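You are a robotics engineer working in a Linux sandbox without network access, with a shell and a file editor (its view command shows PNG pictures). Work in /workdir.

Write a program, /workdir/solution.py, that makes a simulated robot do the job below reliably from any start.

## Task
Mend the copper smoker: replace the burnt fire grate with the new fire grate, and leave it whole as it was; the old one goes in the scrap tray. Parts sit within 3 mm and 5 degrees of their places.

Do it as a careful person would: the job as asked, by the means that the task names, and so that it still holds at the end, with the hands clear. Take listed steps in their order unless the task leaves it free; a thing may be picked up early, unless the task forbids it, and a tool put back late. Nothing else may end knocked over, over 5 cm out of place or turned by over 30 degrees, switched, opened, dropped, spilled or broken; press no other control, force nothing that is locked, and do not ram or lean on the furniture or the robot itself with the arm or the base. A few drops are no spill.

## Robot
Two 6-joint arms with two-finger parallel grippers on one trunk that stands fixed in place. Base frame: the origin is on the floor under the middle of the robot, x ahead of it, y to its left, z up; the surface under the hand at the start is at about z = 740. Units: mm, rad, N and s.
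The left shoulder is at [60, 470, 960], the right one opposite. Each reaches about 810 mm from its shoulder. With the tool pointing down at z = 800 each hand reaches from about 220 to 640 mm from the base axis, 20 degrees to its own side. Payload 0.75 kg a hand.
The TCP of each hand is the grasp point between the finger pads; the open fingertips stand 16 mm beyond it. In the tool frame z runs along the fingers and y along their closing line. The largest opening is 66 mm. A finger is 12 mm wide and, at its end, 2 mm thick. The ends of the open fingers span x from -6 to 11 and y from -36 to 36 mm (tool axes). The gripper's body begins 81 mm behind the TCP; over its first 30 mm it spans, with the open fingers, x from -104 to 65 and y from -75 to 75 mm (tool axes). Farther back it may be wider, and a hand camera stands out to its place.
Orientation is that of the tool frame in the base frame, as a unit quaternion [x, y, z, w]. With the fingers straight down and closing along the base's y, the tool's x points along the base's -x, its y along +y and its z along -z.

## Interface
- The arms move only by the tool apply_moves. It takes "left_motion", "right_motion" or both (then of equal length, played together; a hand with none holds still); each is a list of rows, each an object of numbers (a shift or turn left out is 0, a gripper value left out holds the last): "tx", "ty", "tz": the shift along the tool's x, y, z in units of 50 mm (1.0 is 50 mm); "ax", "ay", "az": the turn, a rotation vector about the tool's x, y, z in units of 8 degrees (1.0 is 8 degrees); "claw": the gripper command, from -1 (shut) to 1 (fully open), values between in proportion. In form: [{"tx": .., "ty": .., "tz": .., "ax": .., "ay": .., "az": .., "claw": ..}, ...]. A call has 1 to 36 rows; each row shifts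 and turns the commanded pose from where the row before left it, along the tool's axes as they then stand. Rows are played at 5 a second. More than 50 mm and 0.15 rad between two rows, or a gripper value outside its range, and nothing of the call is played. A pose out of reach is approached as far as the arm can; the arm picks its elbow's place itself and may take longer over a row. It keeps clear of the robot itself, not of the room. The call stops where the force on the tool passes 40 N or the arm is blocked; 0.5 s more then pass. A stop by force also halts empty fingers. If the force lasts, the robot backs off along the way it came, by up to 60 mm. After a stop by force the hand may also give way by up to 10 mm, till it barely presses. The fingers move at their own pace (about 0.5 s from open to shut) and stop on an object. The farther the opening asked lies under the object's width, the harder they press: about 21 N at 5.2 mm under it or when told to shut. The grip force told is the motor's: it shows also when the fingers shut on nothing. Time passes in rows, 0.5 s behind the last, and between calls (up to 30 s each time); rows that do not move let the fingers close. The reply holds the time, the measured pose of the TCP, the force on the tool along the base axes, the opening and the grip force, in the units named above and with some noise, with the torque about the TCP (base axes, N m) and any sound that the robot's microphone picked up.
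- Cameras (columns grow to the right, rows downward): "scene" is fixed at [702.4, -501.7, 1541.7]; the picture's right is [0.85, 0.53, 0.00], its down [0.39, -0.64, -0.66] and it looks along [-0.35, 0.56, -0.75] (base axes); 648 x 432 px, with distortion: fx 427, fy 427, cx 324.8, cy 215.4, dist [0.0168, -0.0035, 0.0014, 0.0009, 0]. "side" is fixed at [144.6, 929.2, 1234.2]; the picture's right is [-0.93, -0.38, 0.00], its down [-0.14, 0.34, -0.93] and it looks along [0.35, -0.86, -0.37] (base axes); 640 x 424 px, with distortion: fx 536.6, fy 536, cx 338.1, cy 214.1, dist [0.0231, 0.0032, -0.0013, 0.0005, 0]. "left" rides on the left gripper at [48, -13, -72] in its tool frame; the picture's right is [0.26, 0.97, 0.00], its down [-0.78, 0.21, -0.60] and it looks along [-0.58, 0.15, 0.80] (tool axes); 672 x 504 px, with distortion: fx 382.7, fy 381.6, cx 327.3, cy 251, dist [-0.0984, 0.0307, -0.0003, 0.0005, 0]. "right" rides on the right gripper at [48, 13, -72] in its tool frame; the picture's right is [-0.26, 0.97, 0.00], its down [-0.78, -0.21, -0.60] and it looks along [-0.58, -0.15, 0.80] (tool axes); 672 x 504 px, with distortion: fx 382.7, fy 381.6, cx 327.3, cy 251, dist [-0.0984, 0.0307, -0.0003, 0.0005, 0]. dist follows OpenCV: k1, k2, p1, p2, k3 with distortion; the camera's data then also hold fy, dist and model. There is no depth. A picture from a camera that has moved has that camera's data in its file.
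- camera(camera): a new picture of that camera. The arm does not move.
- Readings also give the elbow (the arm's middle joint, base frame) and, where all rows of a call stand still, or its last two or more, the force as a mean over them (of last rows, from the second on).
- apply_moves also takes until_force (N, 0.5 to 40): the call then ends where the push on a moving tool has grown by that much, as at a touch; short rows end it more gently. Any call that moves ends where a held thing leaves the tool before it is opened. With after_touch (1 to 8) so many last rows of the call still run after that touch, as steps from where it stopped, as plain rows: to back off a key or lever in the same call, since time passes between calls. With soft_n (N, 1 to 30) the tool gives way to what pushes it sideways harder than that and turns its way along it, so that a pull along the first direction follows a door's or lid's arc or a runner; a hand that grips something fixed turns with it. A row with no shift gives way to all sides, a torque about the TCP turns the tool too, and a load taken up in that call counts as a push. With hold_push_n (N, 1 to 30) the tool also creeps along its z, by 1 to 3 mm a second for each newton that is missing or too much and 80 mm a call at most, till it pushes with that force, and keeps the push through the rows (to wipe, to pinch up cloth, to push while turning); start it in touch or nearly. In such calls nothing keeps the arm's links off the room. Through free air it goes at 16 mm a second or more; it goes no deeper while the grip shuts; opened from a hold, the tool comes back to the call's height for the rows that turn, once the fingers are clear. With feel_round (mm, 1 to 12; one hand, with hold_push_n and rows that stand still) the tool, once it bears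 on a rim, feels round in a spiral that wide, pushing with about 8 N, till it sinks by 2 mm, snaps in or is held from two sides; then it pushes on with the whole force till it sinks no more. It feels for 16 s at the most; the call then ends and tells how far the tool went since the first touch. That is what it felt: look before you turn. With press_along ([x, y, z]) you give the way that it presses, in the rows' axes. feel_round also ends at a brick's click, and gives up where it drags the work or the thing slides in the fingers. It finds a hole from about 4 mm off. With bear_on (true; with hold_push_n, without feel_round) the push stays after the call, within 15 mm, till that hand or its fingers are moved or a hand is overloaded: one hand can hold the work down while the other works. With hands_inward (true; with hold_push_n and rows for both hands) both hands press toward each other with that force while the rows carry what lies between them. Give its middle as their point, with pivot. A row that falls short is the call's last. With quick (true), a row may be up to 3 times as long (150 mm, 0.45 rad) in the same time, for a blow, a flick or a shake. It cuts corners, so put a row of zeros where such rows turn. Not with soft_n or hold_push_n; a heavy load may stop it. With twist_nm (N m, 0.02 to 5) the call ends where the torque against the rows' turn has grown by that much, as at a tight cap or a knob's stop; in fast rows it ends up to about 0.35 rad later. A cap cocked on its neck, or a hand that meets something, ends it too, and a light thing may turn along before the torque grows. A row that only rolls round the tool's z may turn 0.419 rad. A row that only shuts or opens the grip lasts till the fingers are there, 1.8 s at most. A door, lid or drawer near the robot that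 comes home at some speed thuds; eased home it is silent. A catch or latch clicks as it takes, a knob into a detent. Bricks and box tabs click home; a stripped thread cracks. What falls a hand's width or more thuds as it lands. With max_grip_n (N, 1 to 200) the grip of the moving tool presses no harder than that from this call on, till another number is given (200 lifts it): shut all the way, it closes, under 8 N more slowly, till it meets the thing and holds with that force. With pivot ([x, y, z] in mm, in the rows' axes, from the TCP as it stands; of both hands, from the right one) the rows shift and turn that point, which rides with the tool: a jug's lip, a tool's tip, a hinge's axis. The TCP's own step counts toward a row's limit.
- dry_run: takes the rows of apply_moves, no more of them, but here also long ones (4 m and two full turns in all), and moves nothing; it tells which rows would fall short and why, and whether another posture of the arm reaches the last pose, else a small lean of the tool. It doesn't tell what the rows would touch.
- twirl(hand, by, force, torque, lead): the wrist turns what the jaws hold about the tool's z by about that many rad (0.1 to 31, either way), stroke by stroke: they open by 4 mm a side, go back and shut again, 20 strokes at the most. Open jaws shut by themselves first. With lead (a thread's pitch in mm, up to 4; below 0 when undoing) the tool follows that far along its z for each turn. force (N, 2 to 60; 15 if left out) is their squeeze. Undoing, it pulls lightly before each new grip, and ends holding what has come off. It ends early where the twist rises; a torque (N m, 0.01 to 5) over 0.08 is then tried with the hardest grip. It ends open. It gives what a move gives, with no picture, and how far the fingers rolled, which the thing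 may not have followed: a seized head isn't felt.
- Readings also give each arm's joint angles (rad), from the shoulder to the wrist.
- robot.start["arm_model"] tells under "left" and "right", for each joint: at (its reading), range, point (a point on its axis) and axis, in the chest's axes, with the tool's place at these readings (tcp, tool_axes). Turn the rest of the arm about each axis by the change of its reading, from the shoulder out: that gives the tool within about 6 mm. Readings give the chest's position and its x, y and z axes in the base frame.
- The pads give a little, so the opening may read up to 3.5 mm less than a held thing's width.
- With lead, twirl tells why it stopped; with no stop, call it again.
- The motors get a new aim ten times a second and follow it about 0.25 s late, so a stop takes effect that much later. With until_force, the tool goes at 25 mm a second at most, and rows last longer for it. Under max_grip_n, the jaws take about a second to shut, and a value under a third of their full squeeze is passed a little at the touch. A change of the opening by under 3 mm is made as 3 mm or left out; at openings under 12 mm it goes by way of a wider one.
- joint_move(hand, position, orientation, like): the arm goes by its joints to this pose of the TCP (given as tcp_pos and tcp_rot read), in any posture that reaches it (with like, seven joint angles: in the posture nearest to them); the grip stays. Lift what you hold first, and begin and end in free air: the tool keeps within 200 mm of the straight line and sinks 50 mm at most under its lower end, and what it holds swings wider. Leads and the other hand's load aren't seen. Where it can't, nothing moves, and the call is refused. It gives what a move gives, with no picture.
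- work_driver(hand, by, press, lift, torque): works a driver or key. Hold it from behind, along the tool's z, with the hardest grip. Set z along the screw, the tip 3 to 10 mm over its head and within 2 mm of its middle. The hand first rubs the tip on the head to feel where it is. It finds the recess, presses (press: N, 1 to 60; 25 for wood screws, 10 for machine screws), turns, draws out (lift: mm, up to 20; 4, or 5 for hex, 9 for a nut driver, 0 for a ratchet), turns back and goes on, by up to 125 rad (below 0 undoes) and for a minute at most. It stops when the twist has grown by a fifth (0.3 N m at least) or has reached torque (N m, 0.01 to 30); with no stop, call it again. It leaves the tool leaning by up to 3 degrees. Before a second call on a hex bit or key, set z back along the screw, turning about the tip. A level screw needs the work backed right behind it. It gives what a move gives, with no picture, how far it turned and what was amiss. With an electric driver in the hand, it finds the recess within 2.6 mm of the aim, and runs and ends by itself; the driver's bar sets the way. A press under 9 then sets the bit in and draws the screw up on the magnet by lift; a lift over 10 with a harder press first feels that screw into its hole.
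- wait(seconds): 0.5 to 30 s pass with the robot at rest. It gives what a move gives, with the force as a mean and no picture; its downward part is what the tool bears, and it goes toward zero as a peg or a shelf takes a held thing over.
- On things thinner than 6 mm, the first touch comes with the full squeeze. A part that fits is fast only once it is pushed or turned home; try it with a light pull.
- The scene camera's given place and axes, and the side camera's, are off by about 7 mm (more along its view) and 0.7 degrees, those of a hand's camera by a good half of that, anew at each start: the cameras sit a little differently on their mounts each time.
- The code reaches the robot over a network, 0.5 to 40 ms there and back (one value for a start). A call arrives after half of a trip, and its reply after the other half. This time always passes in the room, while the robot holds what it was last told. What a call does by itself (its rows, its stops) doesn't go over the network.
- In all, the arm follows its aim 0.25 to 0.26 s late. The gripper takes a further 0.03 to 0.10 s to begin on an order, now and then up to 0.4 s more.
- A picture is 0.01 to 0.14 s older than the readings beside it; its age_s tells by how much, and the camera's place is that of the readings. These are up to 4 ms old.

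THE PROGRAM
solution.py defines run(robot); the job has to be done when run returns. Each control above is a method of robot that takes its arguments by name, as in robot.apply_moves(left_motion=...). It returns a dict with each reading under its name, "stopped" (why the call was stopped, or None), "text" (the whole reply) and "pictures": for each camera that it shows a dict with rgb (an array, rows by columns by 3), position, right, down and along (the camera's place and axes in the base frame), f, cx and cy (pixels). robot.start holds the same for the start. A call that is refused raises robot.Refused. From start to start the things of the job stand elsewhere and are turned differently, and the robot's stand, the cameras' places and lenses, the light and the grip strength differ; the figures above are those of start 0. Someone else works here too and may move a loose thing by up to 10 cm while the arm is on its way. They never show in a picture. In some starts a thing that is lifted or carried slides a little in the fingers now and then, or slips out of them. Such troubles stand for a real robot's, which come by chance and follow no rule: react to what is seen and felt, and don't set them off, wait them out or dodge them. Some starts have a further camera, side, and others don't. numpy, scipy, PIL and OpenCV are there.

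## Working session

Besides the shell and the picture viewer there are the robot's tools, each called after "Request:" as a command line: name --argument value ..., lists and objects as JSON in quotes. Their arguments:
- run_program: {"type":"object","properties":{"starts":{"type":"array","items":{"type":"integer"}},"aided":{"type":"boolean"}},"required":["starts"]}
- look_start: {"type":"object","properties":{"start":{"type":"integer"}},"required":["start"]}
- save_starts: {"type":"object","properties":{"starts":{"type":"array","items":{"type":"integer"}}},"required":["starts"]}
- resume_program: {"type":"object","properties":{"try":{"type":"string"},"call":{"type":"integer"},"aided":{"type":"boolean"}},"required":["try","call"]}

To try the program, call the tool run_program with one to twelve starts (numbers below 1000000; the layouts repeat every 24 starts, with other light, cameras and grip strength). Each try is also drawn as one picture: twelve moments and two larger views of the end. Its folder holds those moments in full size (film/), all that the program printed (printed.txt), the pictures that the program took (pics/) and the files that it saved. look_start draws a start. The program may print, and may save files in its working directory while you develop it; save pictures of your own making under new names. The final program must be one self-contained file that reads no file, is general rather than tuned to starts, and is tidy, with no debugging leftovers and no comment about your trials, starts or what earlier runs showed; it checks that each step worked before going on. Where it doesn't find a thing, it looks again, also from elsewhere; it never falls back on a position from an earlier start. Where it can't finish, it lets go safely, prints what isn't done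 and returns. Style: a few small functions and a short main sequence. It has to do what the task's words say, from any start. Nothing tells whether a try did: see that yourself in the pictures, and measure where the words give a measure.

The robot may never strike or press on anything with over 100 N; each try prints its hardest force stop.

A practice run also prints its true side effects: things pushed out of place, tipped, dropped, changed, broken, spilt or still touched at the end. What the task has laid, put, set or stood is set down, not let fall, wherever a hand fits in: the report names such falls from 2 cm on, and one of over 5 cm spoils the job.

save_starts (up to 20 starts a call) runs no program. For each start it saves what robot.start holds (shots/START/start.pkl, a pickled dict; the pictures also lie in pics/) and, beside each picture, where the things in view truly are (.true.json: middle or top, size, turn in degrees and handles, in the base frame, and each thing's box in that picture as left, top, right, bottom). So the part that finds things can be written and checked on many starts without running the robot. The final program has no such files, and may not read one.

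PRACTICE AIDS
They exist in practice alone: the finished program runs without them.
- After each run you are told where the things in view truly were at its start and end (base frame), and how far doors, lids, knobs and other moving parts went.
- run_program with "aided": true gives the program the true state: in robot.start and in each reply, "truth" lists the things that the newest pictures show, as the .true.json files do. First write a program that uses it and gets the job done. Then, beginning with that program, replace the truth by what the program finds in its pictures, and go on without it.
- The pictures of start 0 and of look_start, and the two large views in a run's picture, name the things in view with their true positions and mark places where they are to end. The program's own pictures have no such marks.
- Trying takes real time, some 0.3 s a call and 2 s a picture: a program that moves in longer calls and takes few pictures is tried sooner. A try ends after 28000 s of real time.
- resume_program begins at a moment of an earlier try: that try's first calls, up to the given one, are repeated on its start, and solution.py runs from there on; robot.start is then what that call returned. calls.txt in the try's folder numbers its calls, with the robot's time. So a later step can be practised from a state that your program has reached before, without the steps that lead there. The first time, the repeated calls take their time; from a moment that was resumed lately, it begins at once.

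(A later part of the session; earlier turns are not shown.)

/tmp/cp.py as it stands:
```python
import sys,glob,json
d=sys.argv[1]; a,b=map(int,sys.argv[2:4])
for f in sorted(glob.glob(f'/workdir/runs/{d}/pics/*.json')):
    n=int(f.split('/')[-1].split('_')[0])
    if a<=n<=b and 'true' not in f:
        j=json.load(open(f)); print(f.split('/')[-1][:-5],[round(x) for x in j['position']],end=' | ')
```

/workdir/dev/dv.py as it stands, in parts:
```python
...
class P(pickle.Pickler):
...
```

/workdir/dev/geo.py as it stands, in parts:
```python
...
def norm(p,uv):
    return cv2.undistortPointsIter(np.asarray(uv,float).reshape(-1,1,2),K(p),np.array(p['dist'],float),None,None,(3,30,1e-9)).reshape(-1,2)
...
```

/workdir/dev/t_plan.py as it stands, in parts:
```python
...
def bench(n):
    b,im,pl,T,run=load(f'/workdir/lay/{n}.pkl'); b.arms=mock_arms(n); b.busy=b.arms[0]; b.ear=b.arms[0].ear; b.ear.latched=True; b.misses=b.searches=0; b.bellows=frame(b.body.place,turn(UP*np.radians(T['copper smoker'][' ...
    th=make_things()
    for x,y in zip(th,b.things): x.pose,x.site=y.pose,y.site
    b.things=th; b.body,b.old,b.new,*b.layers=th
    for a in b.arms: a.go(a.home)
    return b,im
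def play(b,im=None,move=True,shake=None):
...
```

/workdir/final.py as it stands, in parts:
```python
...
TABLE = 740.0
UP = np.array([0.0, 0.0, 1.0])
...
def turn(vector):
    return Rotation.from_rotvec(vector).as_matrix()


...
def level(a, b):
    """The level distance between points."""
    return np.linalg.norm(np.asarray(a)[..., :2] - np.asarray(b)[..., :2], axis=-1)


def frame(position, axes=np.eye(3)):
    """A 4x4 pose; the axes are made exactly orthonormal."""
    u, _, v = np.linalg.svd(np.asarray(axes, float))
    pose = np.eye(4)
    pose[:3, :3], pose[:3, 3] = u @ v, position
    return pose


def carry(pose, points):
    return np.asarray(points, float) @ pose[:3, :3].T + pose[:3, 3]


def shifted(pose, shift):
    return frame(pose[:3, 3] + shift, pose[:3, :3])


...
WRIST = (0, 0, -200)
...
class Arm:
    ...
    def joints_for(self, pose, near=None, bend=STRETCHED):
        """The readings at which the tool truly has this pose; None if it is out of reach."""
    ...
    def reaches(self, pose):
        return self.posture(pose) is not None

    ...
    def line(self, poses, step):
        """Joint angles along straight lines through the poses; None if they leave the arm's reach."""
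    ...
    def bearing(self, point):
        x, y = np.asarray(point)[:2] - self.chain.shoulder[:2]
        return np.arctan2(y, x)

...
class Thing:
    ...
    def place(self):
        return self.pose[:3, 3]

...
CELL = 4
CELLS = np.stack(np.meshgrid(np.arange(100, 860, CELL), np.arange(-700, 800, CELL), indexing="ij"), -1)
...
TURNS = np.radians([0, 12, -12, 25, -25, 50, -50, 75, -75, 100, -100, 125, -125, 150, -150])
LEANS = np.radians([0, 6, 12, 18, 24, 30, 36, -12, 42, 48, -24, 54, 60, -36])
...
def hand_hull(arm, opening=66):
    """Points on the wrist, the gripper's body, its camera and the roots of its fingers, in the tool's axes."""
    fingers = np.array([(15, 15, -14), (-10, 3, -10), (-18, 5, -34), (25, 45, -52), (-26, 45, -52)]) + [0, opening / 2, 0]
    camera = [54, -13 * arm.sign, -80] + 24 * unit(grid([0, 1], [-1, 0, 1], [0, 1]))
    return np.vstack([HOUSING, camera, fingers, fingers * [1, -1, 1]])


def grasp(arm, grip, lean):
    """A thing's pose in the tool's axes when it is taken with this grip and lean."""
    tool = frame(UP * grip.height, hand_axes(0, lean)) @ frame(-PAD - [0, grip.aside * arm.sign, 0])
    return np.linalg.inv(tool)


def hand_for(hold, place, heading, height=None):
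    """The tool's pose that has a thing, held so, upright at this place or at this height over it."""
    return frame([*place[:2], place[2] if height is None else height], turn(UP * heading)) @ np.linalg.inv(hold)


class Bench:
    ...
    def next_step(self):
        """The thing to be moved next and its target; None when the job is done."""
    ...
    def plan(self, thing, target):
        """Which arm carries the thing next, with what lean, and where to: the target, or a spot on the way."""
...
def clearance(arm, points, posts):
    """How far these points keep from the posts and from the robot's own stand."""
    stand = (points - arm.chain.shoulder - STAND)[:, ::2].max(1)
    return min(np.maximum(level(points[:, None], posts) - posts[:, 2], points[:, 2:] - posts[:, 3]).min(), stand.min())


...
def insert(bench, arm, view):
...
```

Request:
run_program --starts '[114,115,116,118,119,120,121,122]'

```text
start 114: the program ran to its end; ended at 728 s after 384 calls; force stops 0; side effects: none; picture: runs/080_start114/film.png
truly, at the start (base frame, mm): copper smoker middle [444.0, 216.0, 807.0], turned -26.0 degrees; new fire grate middle [597.0, 40.0, 810.0], turned 45.0 degrees; smoker funnel top middle [413.0, 230.0, 905.0], turned -26.0 degrees; scrap tray top [411.0, -15.0, 744.0], turned -169.0 degrees; scrap tray middle [411.0, -15.0, 757.0], turned -169.0 degrees
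truly, at the end (base frame, mm): copper smoker middle [443.0, 216.0, 807.0], turned -26.0 degrees; new fire grate middle [413.0, 230.0, 814.0], turned 64.0 degrees; fuel cartridge middle [414.0, 231.0, 829.0], turned -19.0 degrees; spark screen middle [413.0, 231.0, 898.0], turned -23.0 degrees; smoker funnel top middle [413.0, 231.0, 905.0], turned -17.0 degrees; burnt fire grate middle [411.0, 7.0, 814.0], turned -44.0 degrees; scrap tray top [411.0, -15.0, 744.0], turned -169.0 degrees
Done: the smoker is whole, with its new grate, and the burnt one is in the tray.

start 115: the program ran to its end; ended at 706 s after 368 calls; force stops 0; side effects: none; picture: runs/080_start115/film.png
truly, at the start (base frame, mm): copper smoker middle [375.0, 137.0, 807.0], turned 21.0 degrees; new fire grate middle [370.0, 0.0, 810.0], turned -89.0 degrees; fuel cartridge middle [344.0, 125.0, 829.0], turned 21.0 degrees; spark screen middle [344.0, 125.0, 898.0], turned 21.0 degrees; smoker funnel top middle [344.0, 125.0, 905.0], turned 21.0 degrees; scrap tray top [399.0, -235.0, 744.0], turned -103.0 degrees; scrap tray middle [399.0, -235.0, 757.0], turned -103.0 degrees
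truly, at the end (base frame, mm): copper smoker middle [374.0, 137.0, 807.0], turned 20.0 degrees; fuel cartridge middle [343.0, 125.0, 829.0], turned 24.0 degrees; spark screen middle [341.0, 126.0, 898.0], turned 21.0 degrees; smoker funnel top middle [342.0, 126.0, 905.0], turned 26.0 degrees; burnt fire grate middle [402.0, -236.0, 814.0], turned -30.0 degrees; scrap tray top [399.0, -235.0, 744.0], turned -103.0 degrees; scrap tray middle [399.0, -235.0, 757.0], turned -103.0 degrees; smoker leaflet middle [667.0, 268.0, 873.0], turned -91.0 degrees
Mishap: the burnt grate is no longer under the hand
Mishap: the burnt grate has been moved
Done: the smoker is whole, with its new grate, and the burnt one is in the tray.

start 116: the program ran to its end; ended at 766 s after 416 calls; force stops 0; side effects: none; picture: runs/080_start116/film.png
truly, at the start (base frame, mm): copper smoker middle [439.0, 83.0, 807.0], turned -39.0 degrees; new fire grate middle [612.0, -31.0, 810.0], turned -99.0 degrees; smoker funnel top middle [413.0, 104.0, 905.0], turned -39.0 degrees; scrap tray top [513.0, -348.0, 744.0], turned -73.0 degrees; smoker leaflet middle [686.0, 291.0, 873.0], turned -85.0 degrees; scrap tray middle [513.0, -348.0, 757.0], turned -73.0 degrees
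truly, at the end (base frame, mm): copper smoker middle [438.0, 84.0, 807.0], turned -39.0 degrees; new fire grate middle [413.0, 105.0, 814.0], turned -47.0 degrees; fuel cartridge middle [413.0, 104.0, 829.0], turned -35.0 degrees; spark screen middle [411.0, 106.0, 898.0], turned -35.0 degrees; smoker funnel top middle [412.0, 105.0, 905.0], turned -35.0 degrees; burnt fire grate middle [515.0, -348.0, 814.0], turned -115.0 degrees; scrap tray top [513.0, -348.0, 744.0], turned -73.0 degrees; scrap tray middle [513.0, -348.0, 757.0], turned -73.0 degrees; smoker leaflet middle [686.0, 291.0, 873.0], turned -85.0 degrees
Done: the smoker is whole, with its new grate, and the burnt one is in the tray.

start 118: the program ran to its end; ended at 798 s after 425 calls; force stops 0; side effects: none; picture: runs/080_start118/film.png
truly, at the start (base frame, mm): copper smoker middle [318.0, 121.0, 807.0], turned -75.0 degrees; new fire grate middle [558.0, -11.0, 810.0], turned -88.0 degrees; smoker funnel top middle [309.0, 153.0, 905.0], turned -75.0 degrees; scrap tray top [365.0, -189.0, 744.0], turned 74.0 degrees; smoker leaflet middle [527.0, 346.0, 873.0], turned -94.0 degrees; scrap tray middle [365.0, -189.0, 757.0], turned 74.0 degrees
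truly, at the end (base frame, mm): copper smoker middle [318.0, 122.0, 807.0], turned -75.0 degrees; new fire grate middle [309.0, 156.0, 814.0], turned -42.0 degrees; fuel cartridge middle [309.0, 156.0, 829.0], turned -74.0 degrees; spark screen middle [309.0, 156.0, 898.0], turned -68.0 degrees; smoker funnel top middle [309.0, 155.0, 905.0], turned -75.0 degrees; burnt fire grate middle [368.0, -190.0, 814.0], turned -115.0 degrees; scrap tray top [365.0, -189.0, 744.0], turned 74.0 degrees; smoker leaflet middle [527.0, 346.0, 873.0], turned -94.0 degrees; scrap tray middle [365.0, -189.0, 757.0], turned 74.0 degrees
Done: the smoker is whole, with its new grate, and the burnt one is in the tray.

start 119: the program ran to its end; ended at 819 s after 462 calls; force stops 0; side effects: none; picture: runs/080_start119/film.png
truly, at the start (base frame, mm): copper smoker middle [425.0, 55.0, 807.0], turned 5.0 degrees; new fire grate middle [434.0, -157.0, 810.0], turned -68.0 degrees; smoker funnel top middle [391.0, 52.0, 905.0], turned 5.0 degrees; scrap tray middle [458.0, -358.0, 757.0], turned -80.0 degrees
truly, at the end (base frame, mm): copper smoker middle [417.0, 54.0, 807.0], turned 7.0 degrees; new fire grate middle [384.0, 50.0, 814.0], turned -29.0 degrees; fuel cartridge middle [385.0, 49.0, 829.0], turned 3.0 degrees; spark screen middle [385.0, 49.0, 898.0], turned 1.0 degrees; smoker funnel top middle [384.0, 50.0, 905.0], turned 8.0 degrees; burnt fire grate middle [461.0, -357.0, 814.0], turned -59.0 degrees; scrap tray top [458.0, -358.0, 744.0], turned -80.0 degrees; scrap tray middle [458.0, -358.0, 757.0], turned -80.0 degrees; smoker leaflet middle [672.0, 369.0, 873.0], turned -102.0 degrees
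Mishap: the burnt grate slipped out of the fingers
Done: the smoker is whole, with its new grate, and the burnt one is in the tray.

start 120: the program ran to its end; ended at 968 s after 481 calls; force stops 0; side effects: none; picture: runs/080_start120/film.png
truly, at the start (base frame, mm): copper smoker middle [449.0, 131.0, 807.0], turned -14.0 degrees; new fire grate middle [640.0, 37.0, 810.0], turned -177.0 degrees; smoker funnel top middle [417.0, 139.0, 905.0], turned -14.0 degrees; scrap tray top [436.0, -190.0, 744.0], turned -81.0 degrees; scrap tray middle [436.0, -190.0, 757.0], turned -81.0 degrees
truly, at the end (base frame, mm): copper smoker middle [443.0, 134.0, 808.0], turned -14.0 degrees; new fire grate middle [706.0, 82.0, 810.0], turned -178.0 degrees; steel fire liner middle [344.0, 307.0, 796.0], turned -2.0 degrees; fuel cartridge middle [474.0, 305.0, 805.0], turned 8.0 degrees; smoker funnel top middle [408.0, 401.0, 797.0], turned 79.0 degrees; burnt fire grate middle [436.0, -189.0, 814.0], turned -53.0 degrees; scrap tray top [436.0, -190.0, 744.0], turned -81.0 degrees; smoker leaflet middle [669.0, 363.0, 873.0], turned -88.0 degrees; scrap tray middle [436.0, -190.0, 757.0], turned -81.0 degrees
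Mishap: the new grate is no longer under the hand
Mishap: the new grate has been moved
Mishap: no arm can carry the new grate to the smoker
Mishap: no arm can carry the new grate to the smoker
Mishap: no arm can carry the new grate to the smoker
Mishap: no arm can carry the new grate to the smoker
Mishap: no arm can carry the new grate to the smoker
Not done: the new grate is not in place in the smoker; the liner is not in place in the smoker; the fuel cartridge is not in place in the smoker; the spark screen is not in place in the smoker; the funnel top is not in place in the smoker.

start 121: the program ran to its end; ended at 681 s after 368 calls; force stops 0; side effects: none; picture: runs/080_start121/film.png
truly, at the start (base frame, mm): copper smoker middle [465.0, 276.0, 807.0], turned -37.0 degrees; new fire grate middle [363.0, 82.0, 810.0], turned 118.0 degrees; smoker funnel top middle [438.0, 296.0, 905.0], turned -37.0 degrees; scrap tray top [488.0, -165.0, 744.0], turned -54.0 degrees; scrap tray middle [488.0, -165.0, 757.0], turned -54.0 degrees
truly, at the end (base frame, mm): copper smoker middle [459.0, 283.0, 807.0], turned -37.0 degrees; new fire grate middle [433.0, 304.0, 814.0], turned 145.0 degrees; fuel cartridge middle [432.0, 303.0, 829.0], turned -38.0 degrees; spark screen middle [432.0, 304.0, 898.0], turned -38.0 degrees; smoker funnel top middle [432.0, 303.0, 905.0], turned -37.0 degrees; burnt fire grate middle [488.0, -167.0, 814.0], turned -108.0 degrees; scrap tray top [488.0, -165.0, 744.0], turned -54.0 degrees; smoker leaflet middle [684.0, 472.0, 873.0], turned -89.0 degrees; scrap tray middle [488.0, -165.0, 757.0], turned -54.0 degrees
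Done: the smoker is whole, with its new grate, and the burnt one is in the tray.

start 122: the program ran to its end; ended at 867 s after 436 calls; force stops 0; side effects: none; picture: runs/080_start122/film.png
truly, at the start (base frame, mm): copper smoker middle [356.0, 168.0, 807.0], turned 46.0 degrees; new fire grate middle [578.0, 206.0, 810.0], turned -117.0 degrees; smoker funnel top middle [333.0, 144.0, 905.0], turned 46.0 degrees; scrap tray top [384.0, -133.0, 744.0], turned -77.0 degrees; scrap tray middle [384.0, -133.0, 757.0], turned -77.0 degrees
truly, at the end (base frame, mm): copper smoker middle [339.0, 168.0, 807.0], turned 47.0 degrees; new fire grate middle [578.0, 206.0, 810.0], turned -117.0 degrees; fuel cartridge middle [316.0, 144.0, 829.0], turned 47.0 degrees; spark screen middle [316.0, 144.0, 898.0], turned 47.0 degrees; smoker funnel top middle [316.0, 144.0, 905.0], turned 47.0 degrees; scrap tray top [384.0, -133.0, 744.0], turned -77.0 degrees; smoker leaflet middle [613.0, 603.0, 873.0], turned -83.0 degrees; scrap tray middle [384.0, -133.0, 757.0], turned -77.0 degrees
Mishap: the funnel top does not come off
Mishap: the funnel top does not come off
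Mishap: the funnel top does not come off
Mishap: the right arm cannot reach [ 279. -251. 1138.]
Mishap: the funnel top does not come off
Mishap: the funnel top does not come off
Not done: the burnt grate is not in place in the tray; the new grate is not in place in the smoker; the funnel top is not in place in the smoker.
```

```bash
cd /workdir; awk '$1>52 && $1<135' runs/080_start122/calls.txt | awk '{printf "%s:%s:%s  ",$1,$2,substr($4,1,1)}'; echo; python3 /tmp/cp.py 080_start122 50 100; sed -n '/^PLUCKS/,/^def take/p' dev/h_job.py | head -70; ls runs/080_start122 runs/080_start122/film
```

```text
53:137.9:a  54:142.6:a  55:142.6:c  56:144.7:a  57:144.7:c  58:146.4:a  59:148.8:a  60:149.7:a  61:150.7:a  62:151.6:a  63:153.4:a  64:154.7:a  65:156.1:a  66:157.5:a  67:158.8:a  68:160.2:a  69:161.7:a  70:163.5:a  71:165.2:a  72:167.2:a  73:168.4:a  74:169.3:a  75:170.9:a  76:173.0:a  77:174.6:a  78:175.3:j  79:180.3:a  80:183.7:a  81:183.7:c  82:187.3:a  83:187.3:c  84:190.3:a  85:190.4:c  86:196.4:a  87:196.4:c  88:200.4:a  89:200.4:c  90:203.4:a  91:203.4:c  92:208.6:a  93:208.6:c  94:211.2:a  95:211.2:c  96:216.0:a  97:216.1:c  98:219.7:a  99:219.7:c  100:223.5:a  101:223.5:c  102:228.1:a  103:228.1:c  104:232.1:a  105:232.2:c  106:233.8:a  107:233.8:c  108:236.0:a  109:236.0:c  110:238.4:a  111:238.4:c  112:244.0:a  113:247.4:a  114:247.4:c  115:251.0:a  116:251.1:c  117:254.0:a  118:254.1:c  119:260.1:a  120:260.1:c  121:264.1:a  122:264.1:c  123:267.1:a  124:267.2:c  125:272.4:a  126:272.4:c  127:275.0:a  128:275.0:c  129:279.8:a  130:279.8:c  131:283.4:a  132:283.4:c  133:287.2:a  134:287.3:c  
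051_right [260, -131, 1123] | 054_right [212, -127, 1120] | 056_right [367, -180, 1130] | 059_right [382, -212, 1123] | 061_right [265, -313, 1124] | 064_right [399, -365, 1164] | 066_right [254, -255, 1214] | 070_left [279, 189, 1109] | 072_left [293, 167, 1063] | PLUCKS = (9, 10, 12, 12, 15, 20, 30, 30, 45)


def heading_for(bench, arm, thing, place, hold, lift=LOW):
    heading = bench.heading(arm, thing, place, hold, lift)
    if heading is None:
        raise Trouble(f"the {arm.side} hand cannot hold the {thing.name} at {place.round()}")
    return heading


def draw_out(bench, arm, start):
    """Goes straight up from this pose till the fingers and their load are clear."""
    up = HOVER
    if arm.load:
        foot = (start @ arm.hold)[:3, 3]
        up = TABLE - foot[2] + (arm.load.gates[0] + MARGIN if level(foot, bench.body.place) < 60 else LOW)
    while up > 0 and arm.line([shifted(start, UP * up)], 25) is None:
        up -= 3
    for height, step in ((min(up, 16), 3), (up, 7)):
        if start[2, 3] + height > arm.pose[2, 3] + 6:
            arm.go(shifted(start, UP * height), step=step, free=False)


def lift_top(bench, arm, start):
    """Plucks the top off its catch, gently at first, since the smoker is light, and lifts it clear.

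    The catch takes again if the top lingers on its seat, so every try ends pulling."""
    for up in PLUCKS[1:]:
        if bench.ear.latched:
            down = np.append(np.arange(arm.pose[2, 3] - start[2, 3], 3, -4)[1:], [3, 3])
            aims = [arm.strain(shifted(start, UP * height), -0.1) for height in down]
            arm.play([*aims, arm.strain(shifted(start, UP * up), 1)], quick=True)
            say(f'pull{up}', arm.load, arm.pose, arm.width, start, arm)  #dbg
    if not bench.ear.latched:
        draw_out(bench, arm, start)
    if bench.ear.latched:
        raise Impasse("the funnel top does not come off")


def close_on(arm, thing, grip, *way, pluck=False):
    """Goes through these poses with open fingers and grips the thing; with `pluck` it pulls at once."""
    arm.grip(grip.opening)
    arm.go(*way, step=6)
    arm.settle(way[-1], PAD)
    arm.hold, thing.site = np.linalg.inv(arm.pose) @ thing.pose, None
    arm.grip(0, [arm.strain(shifted(way[-1], UP * PLUCKS[0]), 1)] if pluck else [], max_grip_n=grip.squeeze)
    say('grip', thing, arm.pose @ arm.hold, arm.width, thing.pose, arm)  #dbg
    if abs(arm.width - grip.width) > grip.leeway or arm.width < 0.3 * grip.width:
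        raise Trouble(f"the fingers missed the {thing.name}")
    arm.load, arm.pinch, thing.perch = thing, grip, 0


def take(bench, arm, thing, lean):
runs/080_start122:
calls.txt
film
film.png
pics
printed.txt
solution.py

runs/080_start122/film:
00_0s.png
01_29s.png
02_72s.png
03_100s.png
04_163s.png
05_209s.png
06_296s.png
07_372s.png
08_459s.png
09_567s.png
10_779s.png
11_867s.png
```

View /workdir/runs/080_start122/film.png

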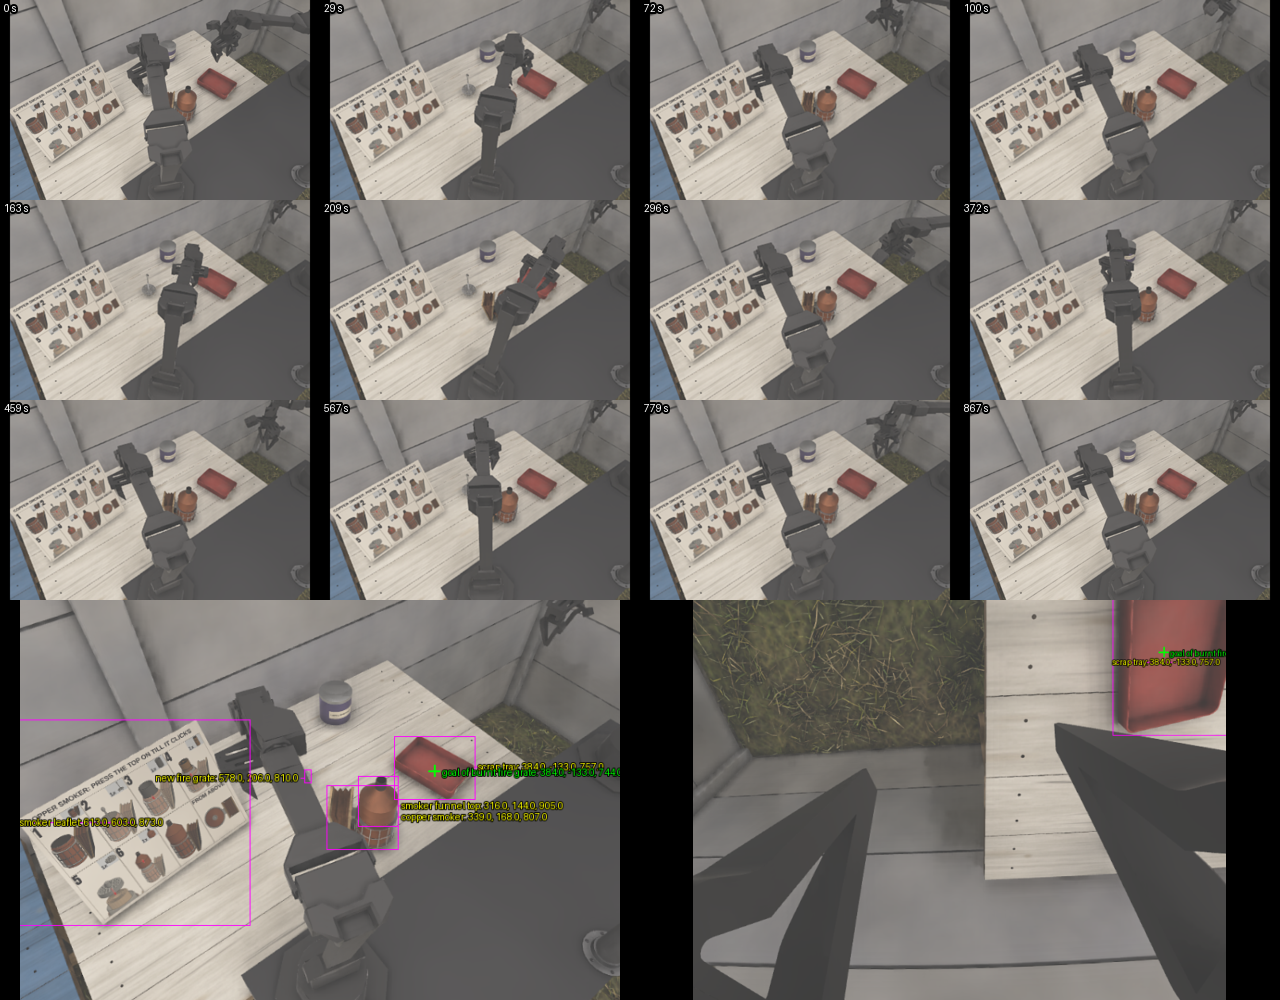

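View /workdir/runs/080_start120/film.png

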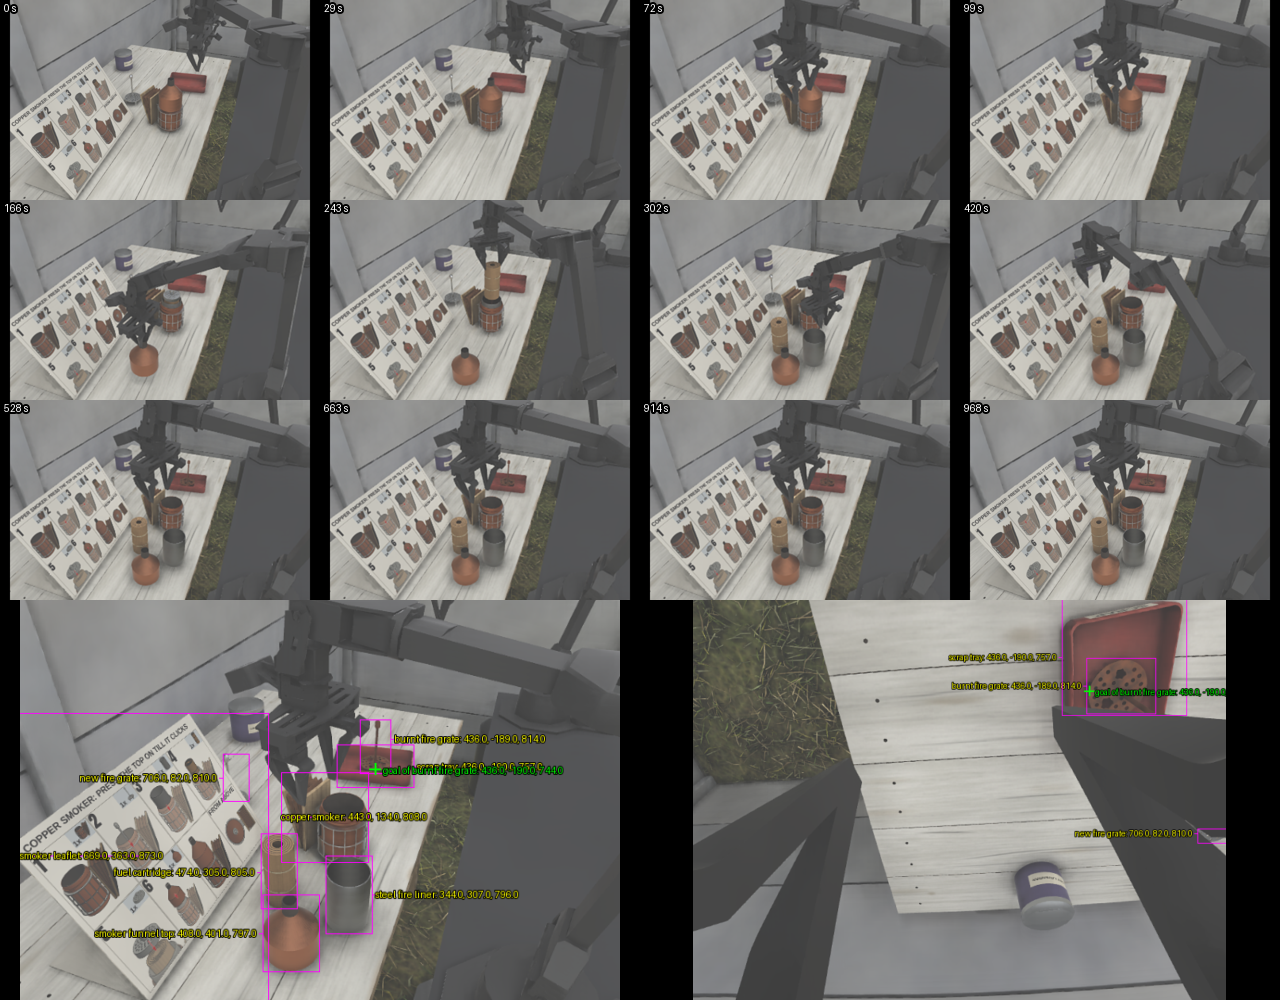

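```bash
cd /workdir && cat > solution.py <<'E'
def run(robot):
    s=robot.start
    print(s['text'][:900])
    print({k:s[k] for k in s if k.startswith('left_') or k in('heard','stopped','clock')})
E
```

```text
(no output)
```

Request:
resume_program --try "080_start122" --call 63

```text
start 122: the program ran to its end; ended at 153 s after 0 calls; force stops 0; side effects: cs funnel is still touched; picture: runs/081_start122/film.png
truly, at the start (base frame, mm): copper smoker middle [356.0, 168.0, 807.0], turned 46.0 degrees; new fire grate middle [578.0, 206.0, 810.0], turned -117.0 degrees; smoker funnel top middle [333.0, 144.0, 905.0], turned 46.0 degrees; scrap tray top [384.0, -133.0, 744.0], turned -77.0 degrees; scrap tray middle [384.0, -133.0, 757.0], turned -77.0 degrees
truly, at the end (base frame, mm): copper smoker middle [355.0, 170.0, 812.0], turned 46.0 degrees; new fire grate middle [578.0, 206.0, 810.0], turned -117.0 degrees; smoker funnel top middle [333.0, 146.0, 910.0], turned 46.0 degrees; scrap tray top [384.0, -133.0, 744.0], turned -77.0 degrees; scrap tray middle [384.0, -133.0, 757.0], turned -77.0 degrees
clock: 153.4
left_tcp_pos: [333.1, 141.5, 960.6]
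left_tcp_rot: [0.373, 0.927, -0.022, -0.013]
left_ft_force: [-6.1, 6.0, -12.0]
left_mean force: [-6.12, 6.12, -11.4]
left_ft_torque: [-0.45, -0.05, -0.01]
left_gripper_width: 24.5
left_grasp_force: 33.1
left_joint angles: [0.852, 0.269, 0.0, 1.548, 0.054, 1.33, 0.073]
left_elbow: [150.1, 367.0, 1233.0]
right_tcp_pos: [343.0, -410.8, 1089.6]
right_tcp_rot: [-0.089, 0.996, 0.005, -0.014]
right_ft_force: [4.6, 1.3, 0.5]
right_mean force: [3.91, 0.89, 0.65]
right_ft_torque: [-0.04, 0.09, -0.01]
right_gripper_width: 66.0
right_grasp_force: 0.2
right_joint angles: [0.199, -0.211, 0.0, 1.703, 0.012, 1.677, 0.019]
right_elbow: [55.8, -471.1, 1265.9]
left joints allow a turn about the tool's z of: [3.142, -2.967]
chest position: [0.2, -0.0, 960.1]
chest axes: [[1.0, 0.0, -0.0001], [0.0, 1.0, 0.0], [0.0001, 0.0, 1.0]]
{'stopped': None, 'clock': 153.4, 'left_tcp_pos': [333.1, 141.5, 960.6], 'left_tcp_rot': [0.373, 0.927, -0.022, -0.013], 'left_ft_force': [-6.1, 6.0, -12.0], 'left_mean force': [-6.12, 6.12, -11.4], 'left_ft_torque': [-0.45, -0.05, -0.01], 'left_gripper_width': 24.5, 'left_grasp_force': 33.1, 'left_joint angles': [0.852, 0.269, 0.0, 1.548, 0.054, 1.33, 0.073], 'left_elbow': [150.1, 367.0, 1233.0]}
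```

```bash
cd /workdir && cat > solution.py <<'E'
def run(robot):
    def mv(tag,zs,**k):
        r=robot.apply_moves(left_motion=[{'tz':-z/50} for z in zs],**k)
        print(tag,r['clock'],r['left_tcp_pos'],r['left_ft_force'],r.get('heard'),r['stopped'])
        return r.get('heard')
    r=robot.wait(seconds=3); print('wait',r['left_ft_force'],r.get('heard'))
    for up in (30,45,60,80,100,125,149):
        if mv(f'up{up}',[up,0,0],quick=True): break
        n=int(up/8)+1
        if mv('down',[-up/n]*n+[0,0]): break
E
```

```text
(no output)
```

Request:
resume_program --try "080_start122" --call 63

```text
start 122: the program ran to its end; ended at 168 s after 8 calls; force stops 0; side effects: cs funnel is still touched; picture: runs/082_start122/film.png
truly, at the start (base frame, mm): copper smoker middle [356.0, 168.0, 807.0], turned 46.0 degrees; new fire grate middle [578.0, 206.0, 810.0], turned -117.0 degrees; smoker funnel top middle [333.0, 144.0, 905.0], turned 46.0 degrees; scrap tray top [384.0, -133.0, 744.0], turned -77.0 degrees; scrap tray middle [384.0, -133.0, 757.0], turned -77.0 degrees
truly, at the end (base frame, mm): copper smoker middle [340.0, 188.0, 807.0], turned 57.0 degrees; new fire grate middle [578.0, 206.0, 810.0], turned -117.0 degrees; fuel cartridge middle [323.0, 161.0, 829.0], turned 57.0 degrees; spark screen middle [325.0, 162.0, 898.0], turned 53.0 degrees; smoker funnel top middle [337.0, 148.0, 988.0], turned 47.0 degrees; scrap tray top [384.0, -133.0, 744.0], turned -77.0 degrees; scrap tray middle [384.0, -133.0, 757.0], turned -77.0 degrees
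wait [-4.4, 3.4, -11.0] None
up30 158.1 [334.0, 141.2, 982.3] [-1.2, 1.0, -14.7] None None
down 159.8 [336.3, 139.2, 965.6] [4.8, -4.5, -4.3] None None
up45 161.0 [335.4, 140.5, 996.1] [-1.0, 0.1, -14.3] None None
down 163.1 [336.2, 140.5, 965.0] [4.8, -4.0, -5.5] None None
up60 164.3 [335.9, 140.2, 1009.2] [-0.1, -0.9, -15.2] None None
down 166.8 [336.1, 140.5, 965.4] [4.1, -4.9, -4.8] None None
up80 168.0 [337.7, 143.5, 1039.1] [-1.1, 0.7, -7.6] pop None
```

```bash
cd /workdir; python3 /tmp/cp.py 080_start120 95 135; echo; cat > /tmp/p120.py <<'E'
from t_plan import *
def setup():
    b,im=bench(0)
    for t,p in zip(b.things,[(410,142),(436,-189),(706,82),(344,307),(474,305),(400,235),(408,401)]):
        t.pose=frame([*p,TABLE]); t.site='table'
    b.body.site='smoker'; b.old.site='tray'; b.old.pose=shifted(b.old.pose,UP*4)
    return b,im
if __name__=='__main__':
    b,im=setup(); print(b.next_step()[0].name, b.tray[:3,3], len(b.marks))
    th=b.new
    for arm in b.arms:
        for lean in LEANS:
            hold=grasp(arm,th.grip,lean); out=''
            posts=b.posts(th); posts=posts[level(posts,th.place)>30]
            for tn in TURNS[:7]:
                pose=hand_for(hold,th.place,arm.bearing(th.place)+tn); hull=carry(pose,hand_hull(arm))
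                out+=f' {clearance(arm,hull,posts):.0f}/{"".join("yn"[not arm.reaches(shifted(pose,UP*u))] for u in (-10,45,165))}'
            if 'y' in out: print(arm.side,round(np.degrees(lean)),out)
    print(play(b))
E
./py /tmp/p120.py
```

```text
095_left [357, 174, 1055] | 097_left [369, 159, 1019] | 106_left [368, 160, 1000] | 110_left [386, 540, 885] | 119_left [363, 535, 912] | 121_left [349, 178, 1035] | 123_left [368, 162, 997] | 134_left [369, 160, 1095] | 
new grate [ 436. -188.  744.] 273
left 54  -7/yyn -0/yyn -6/yyn 4/nnn -7/nnn 18/nnn -6/nnn
left 60  -10/yyn -2/yyn -8/yyn -2/nyn -7/nyn 19/nnn -9/nnn
(False, ' TROUBLE no arm can carry the new grate to the smoker')
```

```bash
cd /workdir && cat > /tmp/p120b.py <<'E'
import sys; sys.path.insert(0,'/tmp')
from p120 import *
b,im=setup(); th=b.new; arm=b.arms[0]
posts=b.posts(th)
for lean in (48,54,60,66,72,80):
  for tn in (0,12,-12,-25):
    hold=grasp(arm,th.grip,np.radians(lean)); pose=hand_for(hold,th.place,arm.bearing(th.place)+np.radians(tn)); H=hand_hull(arm); hull=carry(pose,H)
    d=np.maximum(level(hull[:,None],posts)-posts[:,2],hull[:,2:]-posts[:,3]); i,j=np.unravel_index(d.argmin(),d.shape)
    q=arm.joints_for(pose,np.array([-arm.bearing(pose[:3,3]),.4,1.4,0,1.2,0]),0.1)
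    print(lean,tn,round(d.min()),H[i].round(),hull[i].round(),posts[j].round(),j,len(posts),round(np.linalg.norm(carry(pose,WRIST)-arm.chain.shoulder)),None if q is None else q.round(2))
print(arm.chain.range)
px=lambda p:(int((798-p[1])/2),int((858-p[0])/2))
im=cv2.resize(im[::-1,::-1,::-1],None,fx=2,fy=2)
for q in posts: cv2.circle(im,px(q),int(q[2]/2),(255,0,255),1)
cv2.circle(im,px(th.place),20,(0,255,0),1); cv2.line(im,px(th.place),px(arm.chain.shoulder),(0,0,255))
cv2.imwrite('/workdir/v/p120.png',cv2.resize(im[:,60:560],None,fx=2,fy=2))
E
./py /tmp/p120b.py
```

```text
48 0 -6 [ 65.  75. -81.] [653. 201. 884.] [649. 206.  12. 890.] 337 355 604 None
48 12 5 [ 65.  75. -81.] [629. 188. 884.] [646. 183.  12. 879.] 321 355 608 None
48 -12 0 [ 65.  15. -81.] [638. 166. 884.] [645. 167.  12. 884.] 328 355 608 None
48 -25 -5 [ 71. -13. -63.] [641. 156. 868.] [640. 160.  12. 873.] 331 355 621 None
54 0 -7 [ 65.  75. -81.] [652. 202. 873.] [649. 206.  12. 890.] 337 355 589 [ 0.54  1.08  0.67 -0.    0.45 -0.  ]
54 12 0 [ 65.  75. -81.] [628. 188. 873.] [639. 182.  12. 877.] 319 355 593 [ 0.6   1.11  0.6  -0.43  0.54  0.53]
54 -12 -6 [ 65.  15. -81.] [637. 167. 873.] [643. 165.  12. 882.] 329 355 593 [ 0.48  1.11  0.6   0.43  0.54 -0.53]
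54 -25 -7 [ 71. -13. -63.] [641. 155. 858.] [641. 160.  12. 873.] 330 355 608 None
60 0 -10 [ 65.  45. -81.] [637. 176. 862.] [639. 174.  12. 874.] 324 355 576 [ 0.54  1.03  0.83 -0.    0.24 -0.  ]
60 12 -2 [ 65.  75. -81.] [629. 188. 862.] [639. 186.  12. 872.] 317 355 581 [ 0.6   1.06  0.77 -0.72  0.36  0.82]
60 -12 -8 [ 65.  15. -81.] [638. 166. 862.] [637. 170.  12. 870.] 325 355 581 [ 0.48  1.06  0.77  0.71  0.36 -0.82]
60 -25 -7 [ 78. -13. -80.] [632. 169. 850.] [637. 170.  12. 870.] 325 355 597 None
66 0 -12 [ 65.  45. -81.] [638. 175. 850.] [638. 175.  12. 870.] 322 355 565 None
66 12 -3 [ 65.  75. -81.] [630. 187. 850.] [639. 186.  12. 872.] 317 355 570 [ 0.61  1.04  0.88 -1.25  0.27  1.35]
66 -12 -11 [ 54.  11. -80.] [640. 159. 860.] [640. 160.  12. 873.] 331 355 570 [ 0.47  1.04  0.88  1.25  0.27 -1.36]
66 -25 -10 [ 54. -13. -80.] [639. 158. 860.] [640. 160.  12. 873.] 331 355 588 [ 0.41  1.14  0.68  1.17  0.57 -1.37]
72 0 -10 [ 65.  45. -81.] [640. 174. 839.] [639. 174.  12. 874.] 324 355 557 None
72 12 -7 [ 31.  75. -81.] [642. 183. 872.] [646. 183.  12. 879.] 321 355 563 [ 0.61  1.04  0.95 -1.9   0.28  2.  ]
72 -12 -10 [ 54.  11. -80.] [641. 158. 850.] [641. 160.  12. 873.] 330 355 563 [ 0.47  1.04  0.95  1.89  0.28 -2.  ]
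72 -25 -9 [ 54. -13. -80.] [640. 157. 850.] [640. 160.  12. 873.] 331 355 582 [ 0.4   1.13  0.76  1.49  0.55 -1.68]
80 0 -8 [ 65.  45. -81.] [645. 171. 825.] [645. 167.  12. 884.] 328 355 552 None
80 12 -10 [ 65.  75. -81.] [638. 185. 825.] [639. 186.  12. 872.] 317 355 558 [ 0.62  1.07  1.   -2.39  0.42  2.48]
80 -12 -9 [  65.   40. -120.] [633. 204. 832.] [636. 205.  12. 871.] 306 355 558 [ 0.46  1.07  1.    2.39  0.42 -2.48]
80 -25 -9 [  35.   35. -160.] [639. 243. 869.] [640. 244.  12. 878.] 191 355 577 [ 0.39  1.16  0.81  1.85  0.6  -2.02]
[[-3.05  3.05]
 [-1.82  1.22]
 [ 0.03  3.11]
 [-3.05  3.05]
 [-1.83  2.2 ]
 [-3.05  3.05]]
```

View /workdir/v/p120.png

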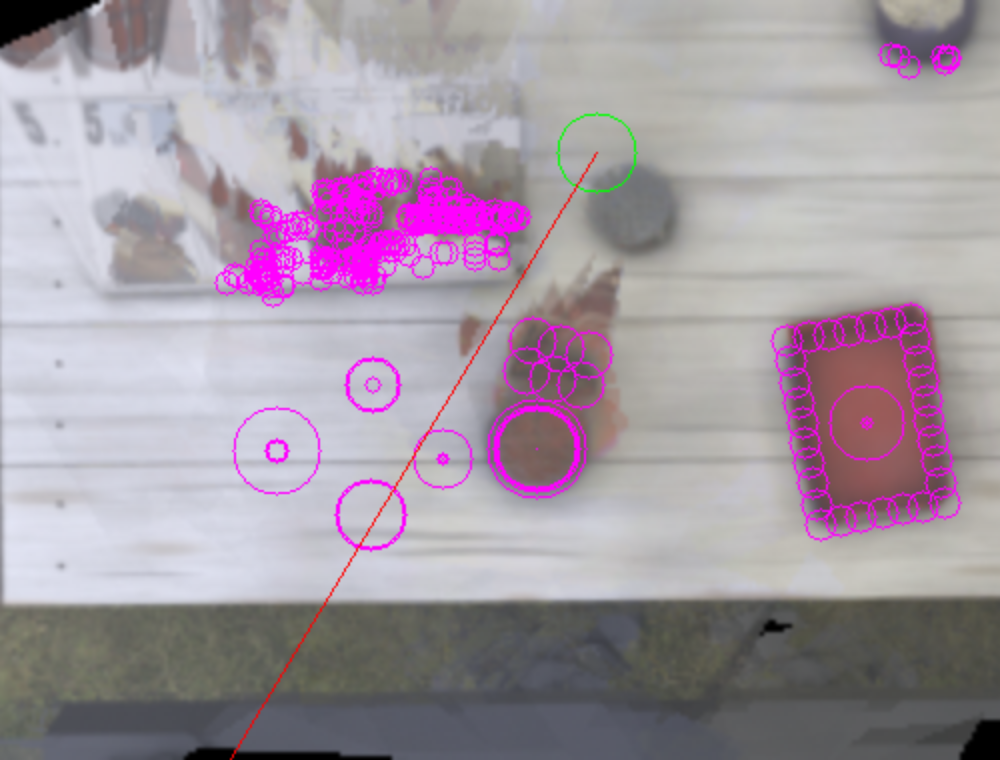

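```bash
cd /workdir && cat > dev/t_mc4.py <<'E'
from t_plan import *
import copy
class Stop(Exception): pass
tot=bad=0
for n in map(int,sys.argv[1:]):
    b,_=bench(n)
    def shake(b,count,th):
        if th is b.new: raise Stop
    try: play(b,move=False,shake=shake)
    except Stop: pass
    p0=b.new.pose; out=''
    for ang in range(0,360,30):
      for dist in (70,95):
        b.new.pose=shifted(p0,turn(UP*np.radians(ang))@[dist,0,0]); P=b.posts(b.new)
        k=tuple(np.int32((b.new.place[:2]-CELLS[0,0])/CELL))
        if (level(b.new.place,P)-P[:,2]).min()<45 or b.bare[k]<20 and level(b.new.place,p0[:3,3])>90 and 0: continue
        tot+=1
        try: b.plan(b.new,'smoker')
        except Trouble: bad+=1; out+=f' {b.new.place[:2].round()}'
    print(n,p0[:2,3].round(),out,flush=True)
print(bad,tot)
E
(timeout 550 ./py dev/t_mc4.py 0 1 2 3 4 5 6 7 8 9 10 11 > /tmp/m4a.txt 2>&1 &); timeout 550 ./py dev/t_mc4.py 12 13 14 15 16 17 18 19 20 21 22 23 > /tmp/m4b.txt 2>&1; sleep 15; cat /tmp/m4a.txt /tmp/m4b.txt
```

```text
0 [638.  40.]  [708.  40.] [733.  40.] [698.  75.] [720.  87.] [673. 100.] [685. 122.] [698.   5.] [720.  -8.]
1 [363.  80.] 
2 [582. 211.] 
3 [390. -61.] 
4 [431.  -3.] 
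5 [499. 191.] 
6 [ 488. -109.] 
7 [582. -96.] 
8 [ 388. -119.] 
9 [ 421. -105.] 
10 [312. -31.] 
11 [457. -60.] 
8 221
12 [615.  28.]  [710.  28.] [697. -19.]
13 [362.  -8.] 
14 [ 392. -101.] 
15 [ 534. -164.] 
16 [571. -77.] 
17 [255.  -8.] 
18 [600.  37.]  [695.  37.] [682.  84.] [635.  98.] [682. -11.]
19 [364.  -0.] 
20 [611. -37.]  [706. -37.] [694.  11.] [646.  24.]
21 [481.  64.] 
22 [558.  -8.] 
23 [ 438. -155.] 
9 241
```

```bash
cd /workdir && cat > solution.py <<'E'
def run(robot):
    def mv(tag,zs,**k):
        r=robot.apply_moves(left_motion=[{'tz':-z/50} for z in zs],**k)
        print(tag,r['clock'],r['left_tcp_pos'],r['left_ft_force'],r.get('heard'),r['stopped'])
        return r.get('heard')
    z=9
    mv('up',[7,7,7,0]); z=30
    for h in (30,40,50,60,75):
        if mv(f'rev{h}',[-z,h,0,0],quick=True): break
        z=h
E
```

```text
(no output)
```

Request:
resume_program --try "080_start122" --call 63

```text
start 122: the program ran to its end; ended at 160 s after 5 calls; force stops 0; side effects: cs funnel is still touched; picture: runs/083_start122/film.png
truly, at the start (base frame, mm): copper smoker middle [356.0, 168.0, 807.0], turned 46.0 degrees; new fire grate middle [578.0, 206.0, 810.0], turned -117.0 degrees; smoker funnel top middle [333.0, 144.0, 905.0], turned 46.0 degrees; scrap tray top [384.0, -133.0, 744.0], turned -77.0 degrees; scrap tray middle [384.0, -133.0, 757.0], turned -77.0 degrees
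truly, at the end (base frame, mm): copper smoker middle [362.0, 164.0, 807.0], turned 46.0 degrees; new fire grate middle [578.0, 206.0, 810.0], turned -117.0 degrees; fuel cartridge middle [338.0, 143.0, 829.0], turned 46.0 degrees; spark screen middle [339.0, 145.0, 898.0], turned 47.0 degrees; smoker funnel top middle [335.0, 146.0, 961.0], turned 47.0 degrees; scrap tray top [384.0, -133.0, 744.0], turned -77.0 degrees; scrap tray middle [384.0, -133.0, 757.0], turned -77.0 degrees
up 154.7 [333.9, 141.7, 975.4] [-3.3, 1.8, -13.9] None None
rev30 156.1 [334.3, 141.2, 974.9] [-2.2, 2.4, -13.7] None None
rev40 157.4 [333.4, 142.6, 979.9] [0.3, -1.1, -14.3] None None
rev50 158.8 [335.1, 141.5, 992.4] [-0.5, -0.1, -15.1] None None
rev60 160.1 [335.3, 142.0, 1011.9] [-1.3, 0.1, -6.4] pop None
```

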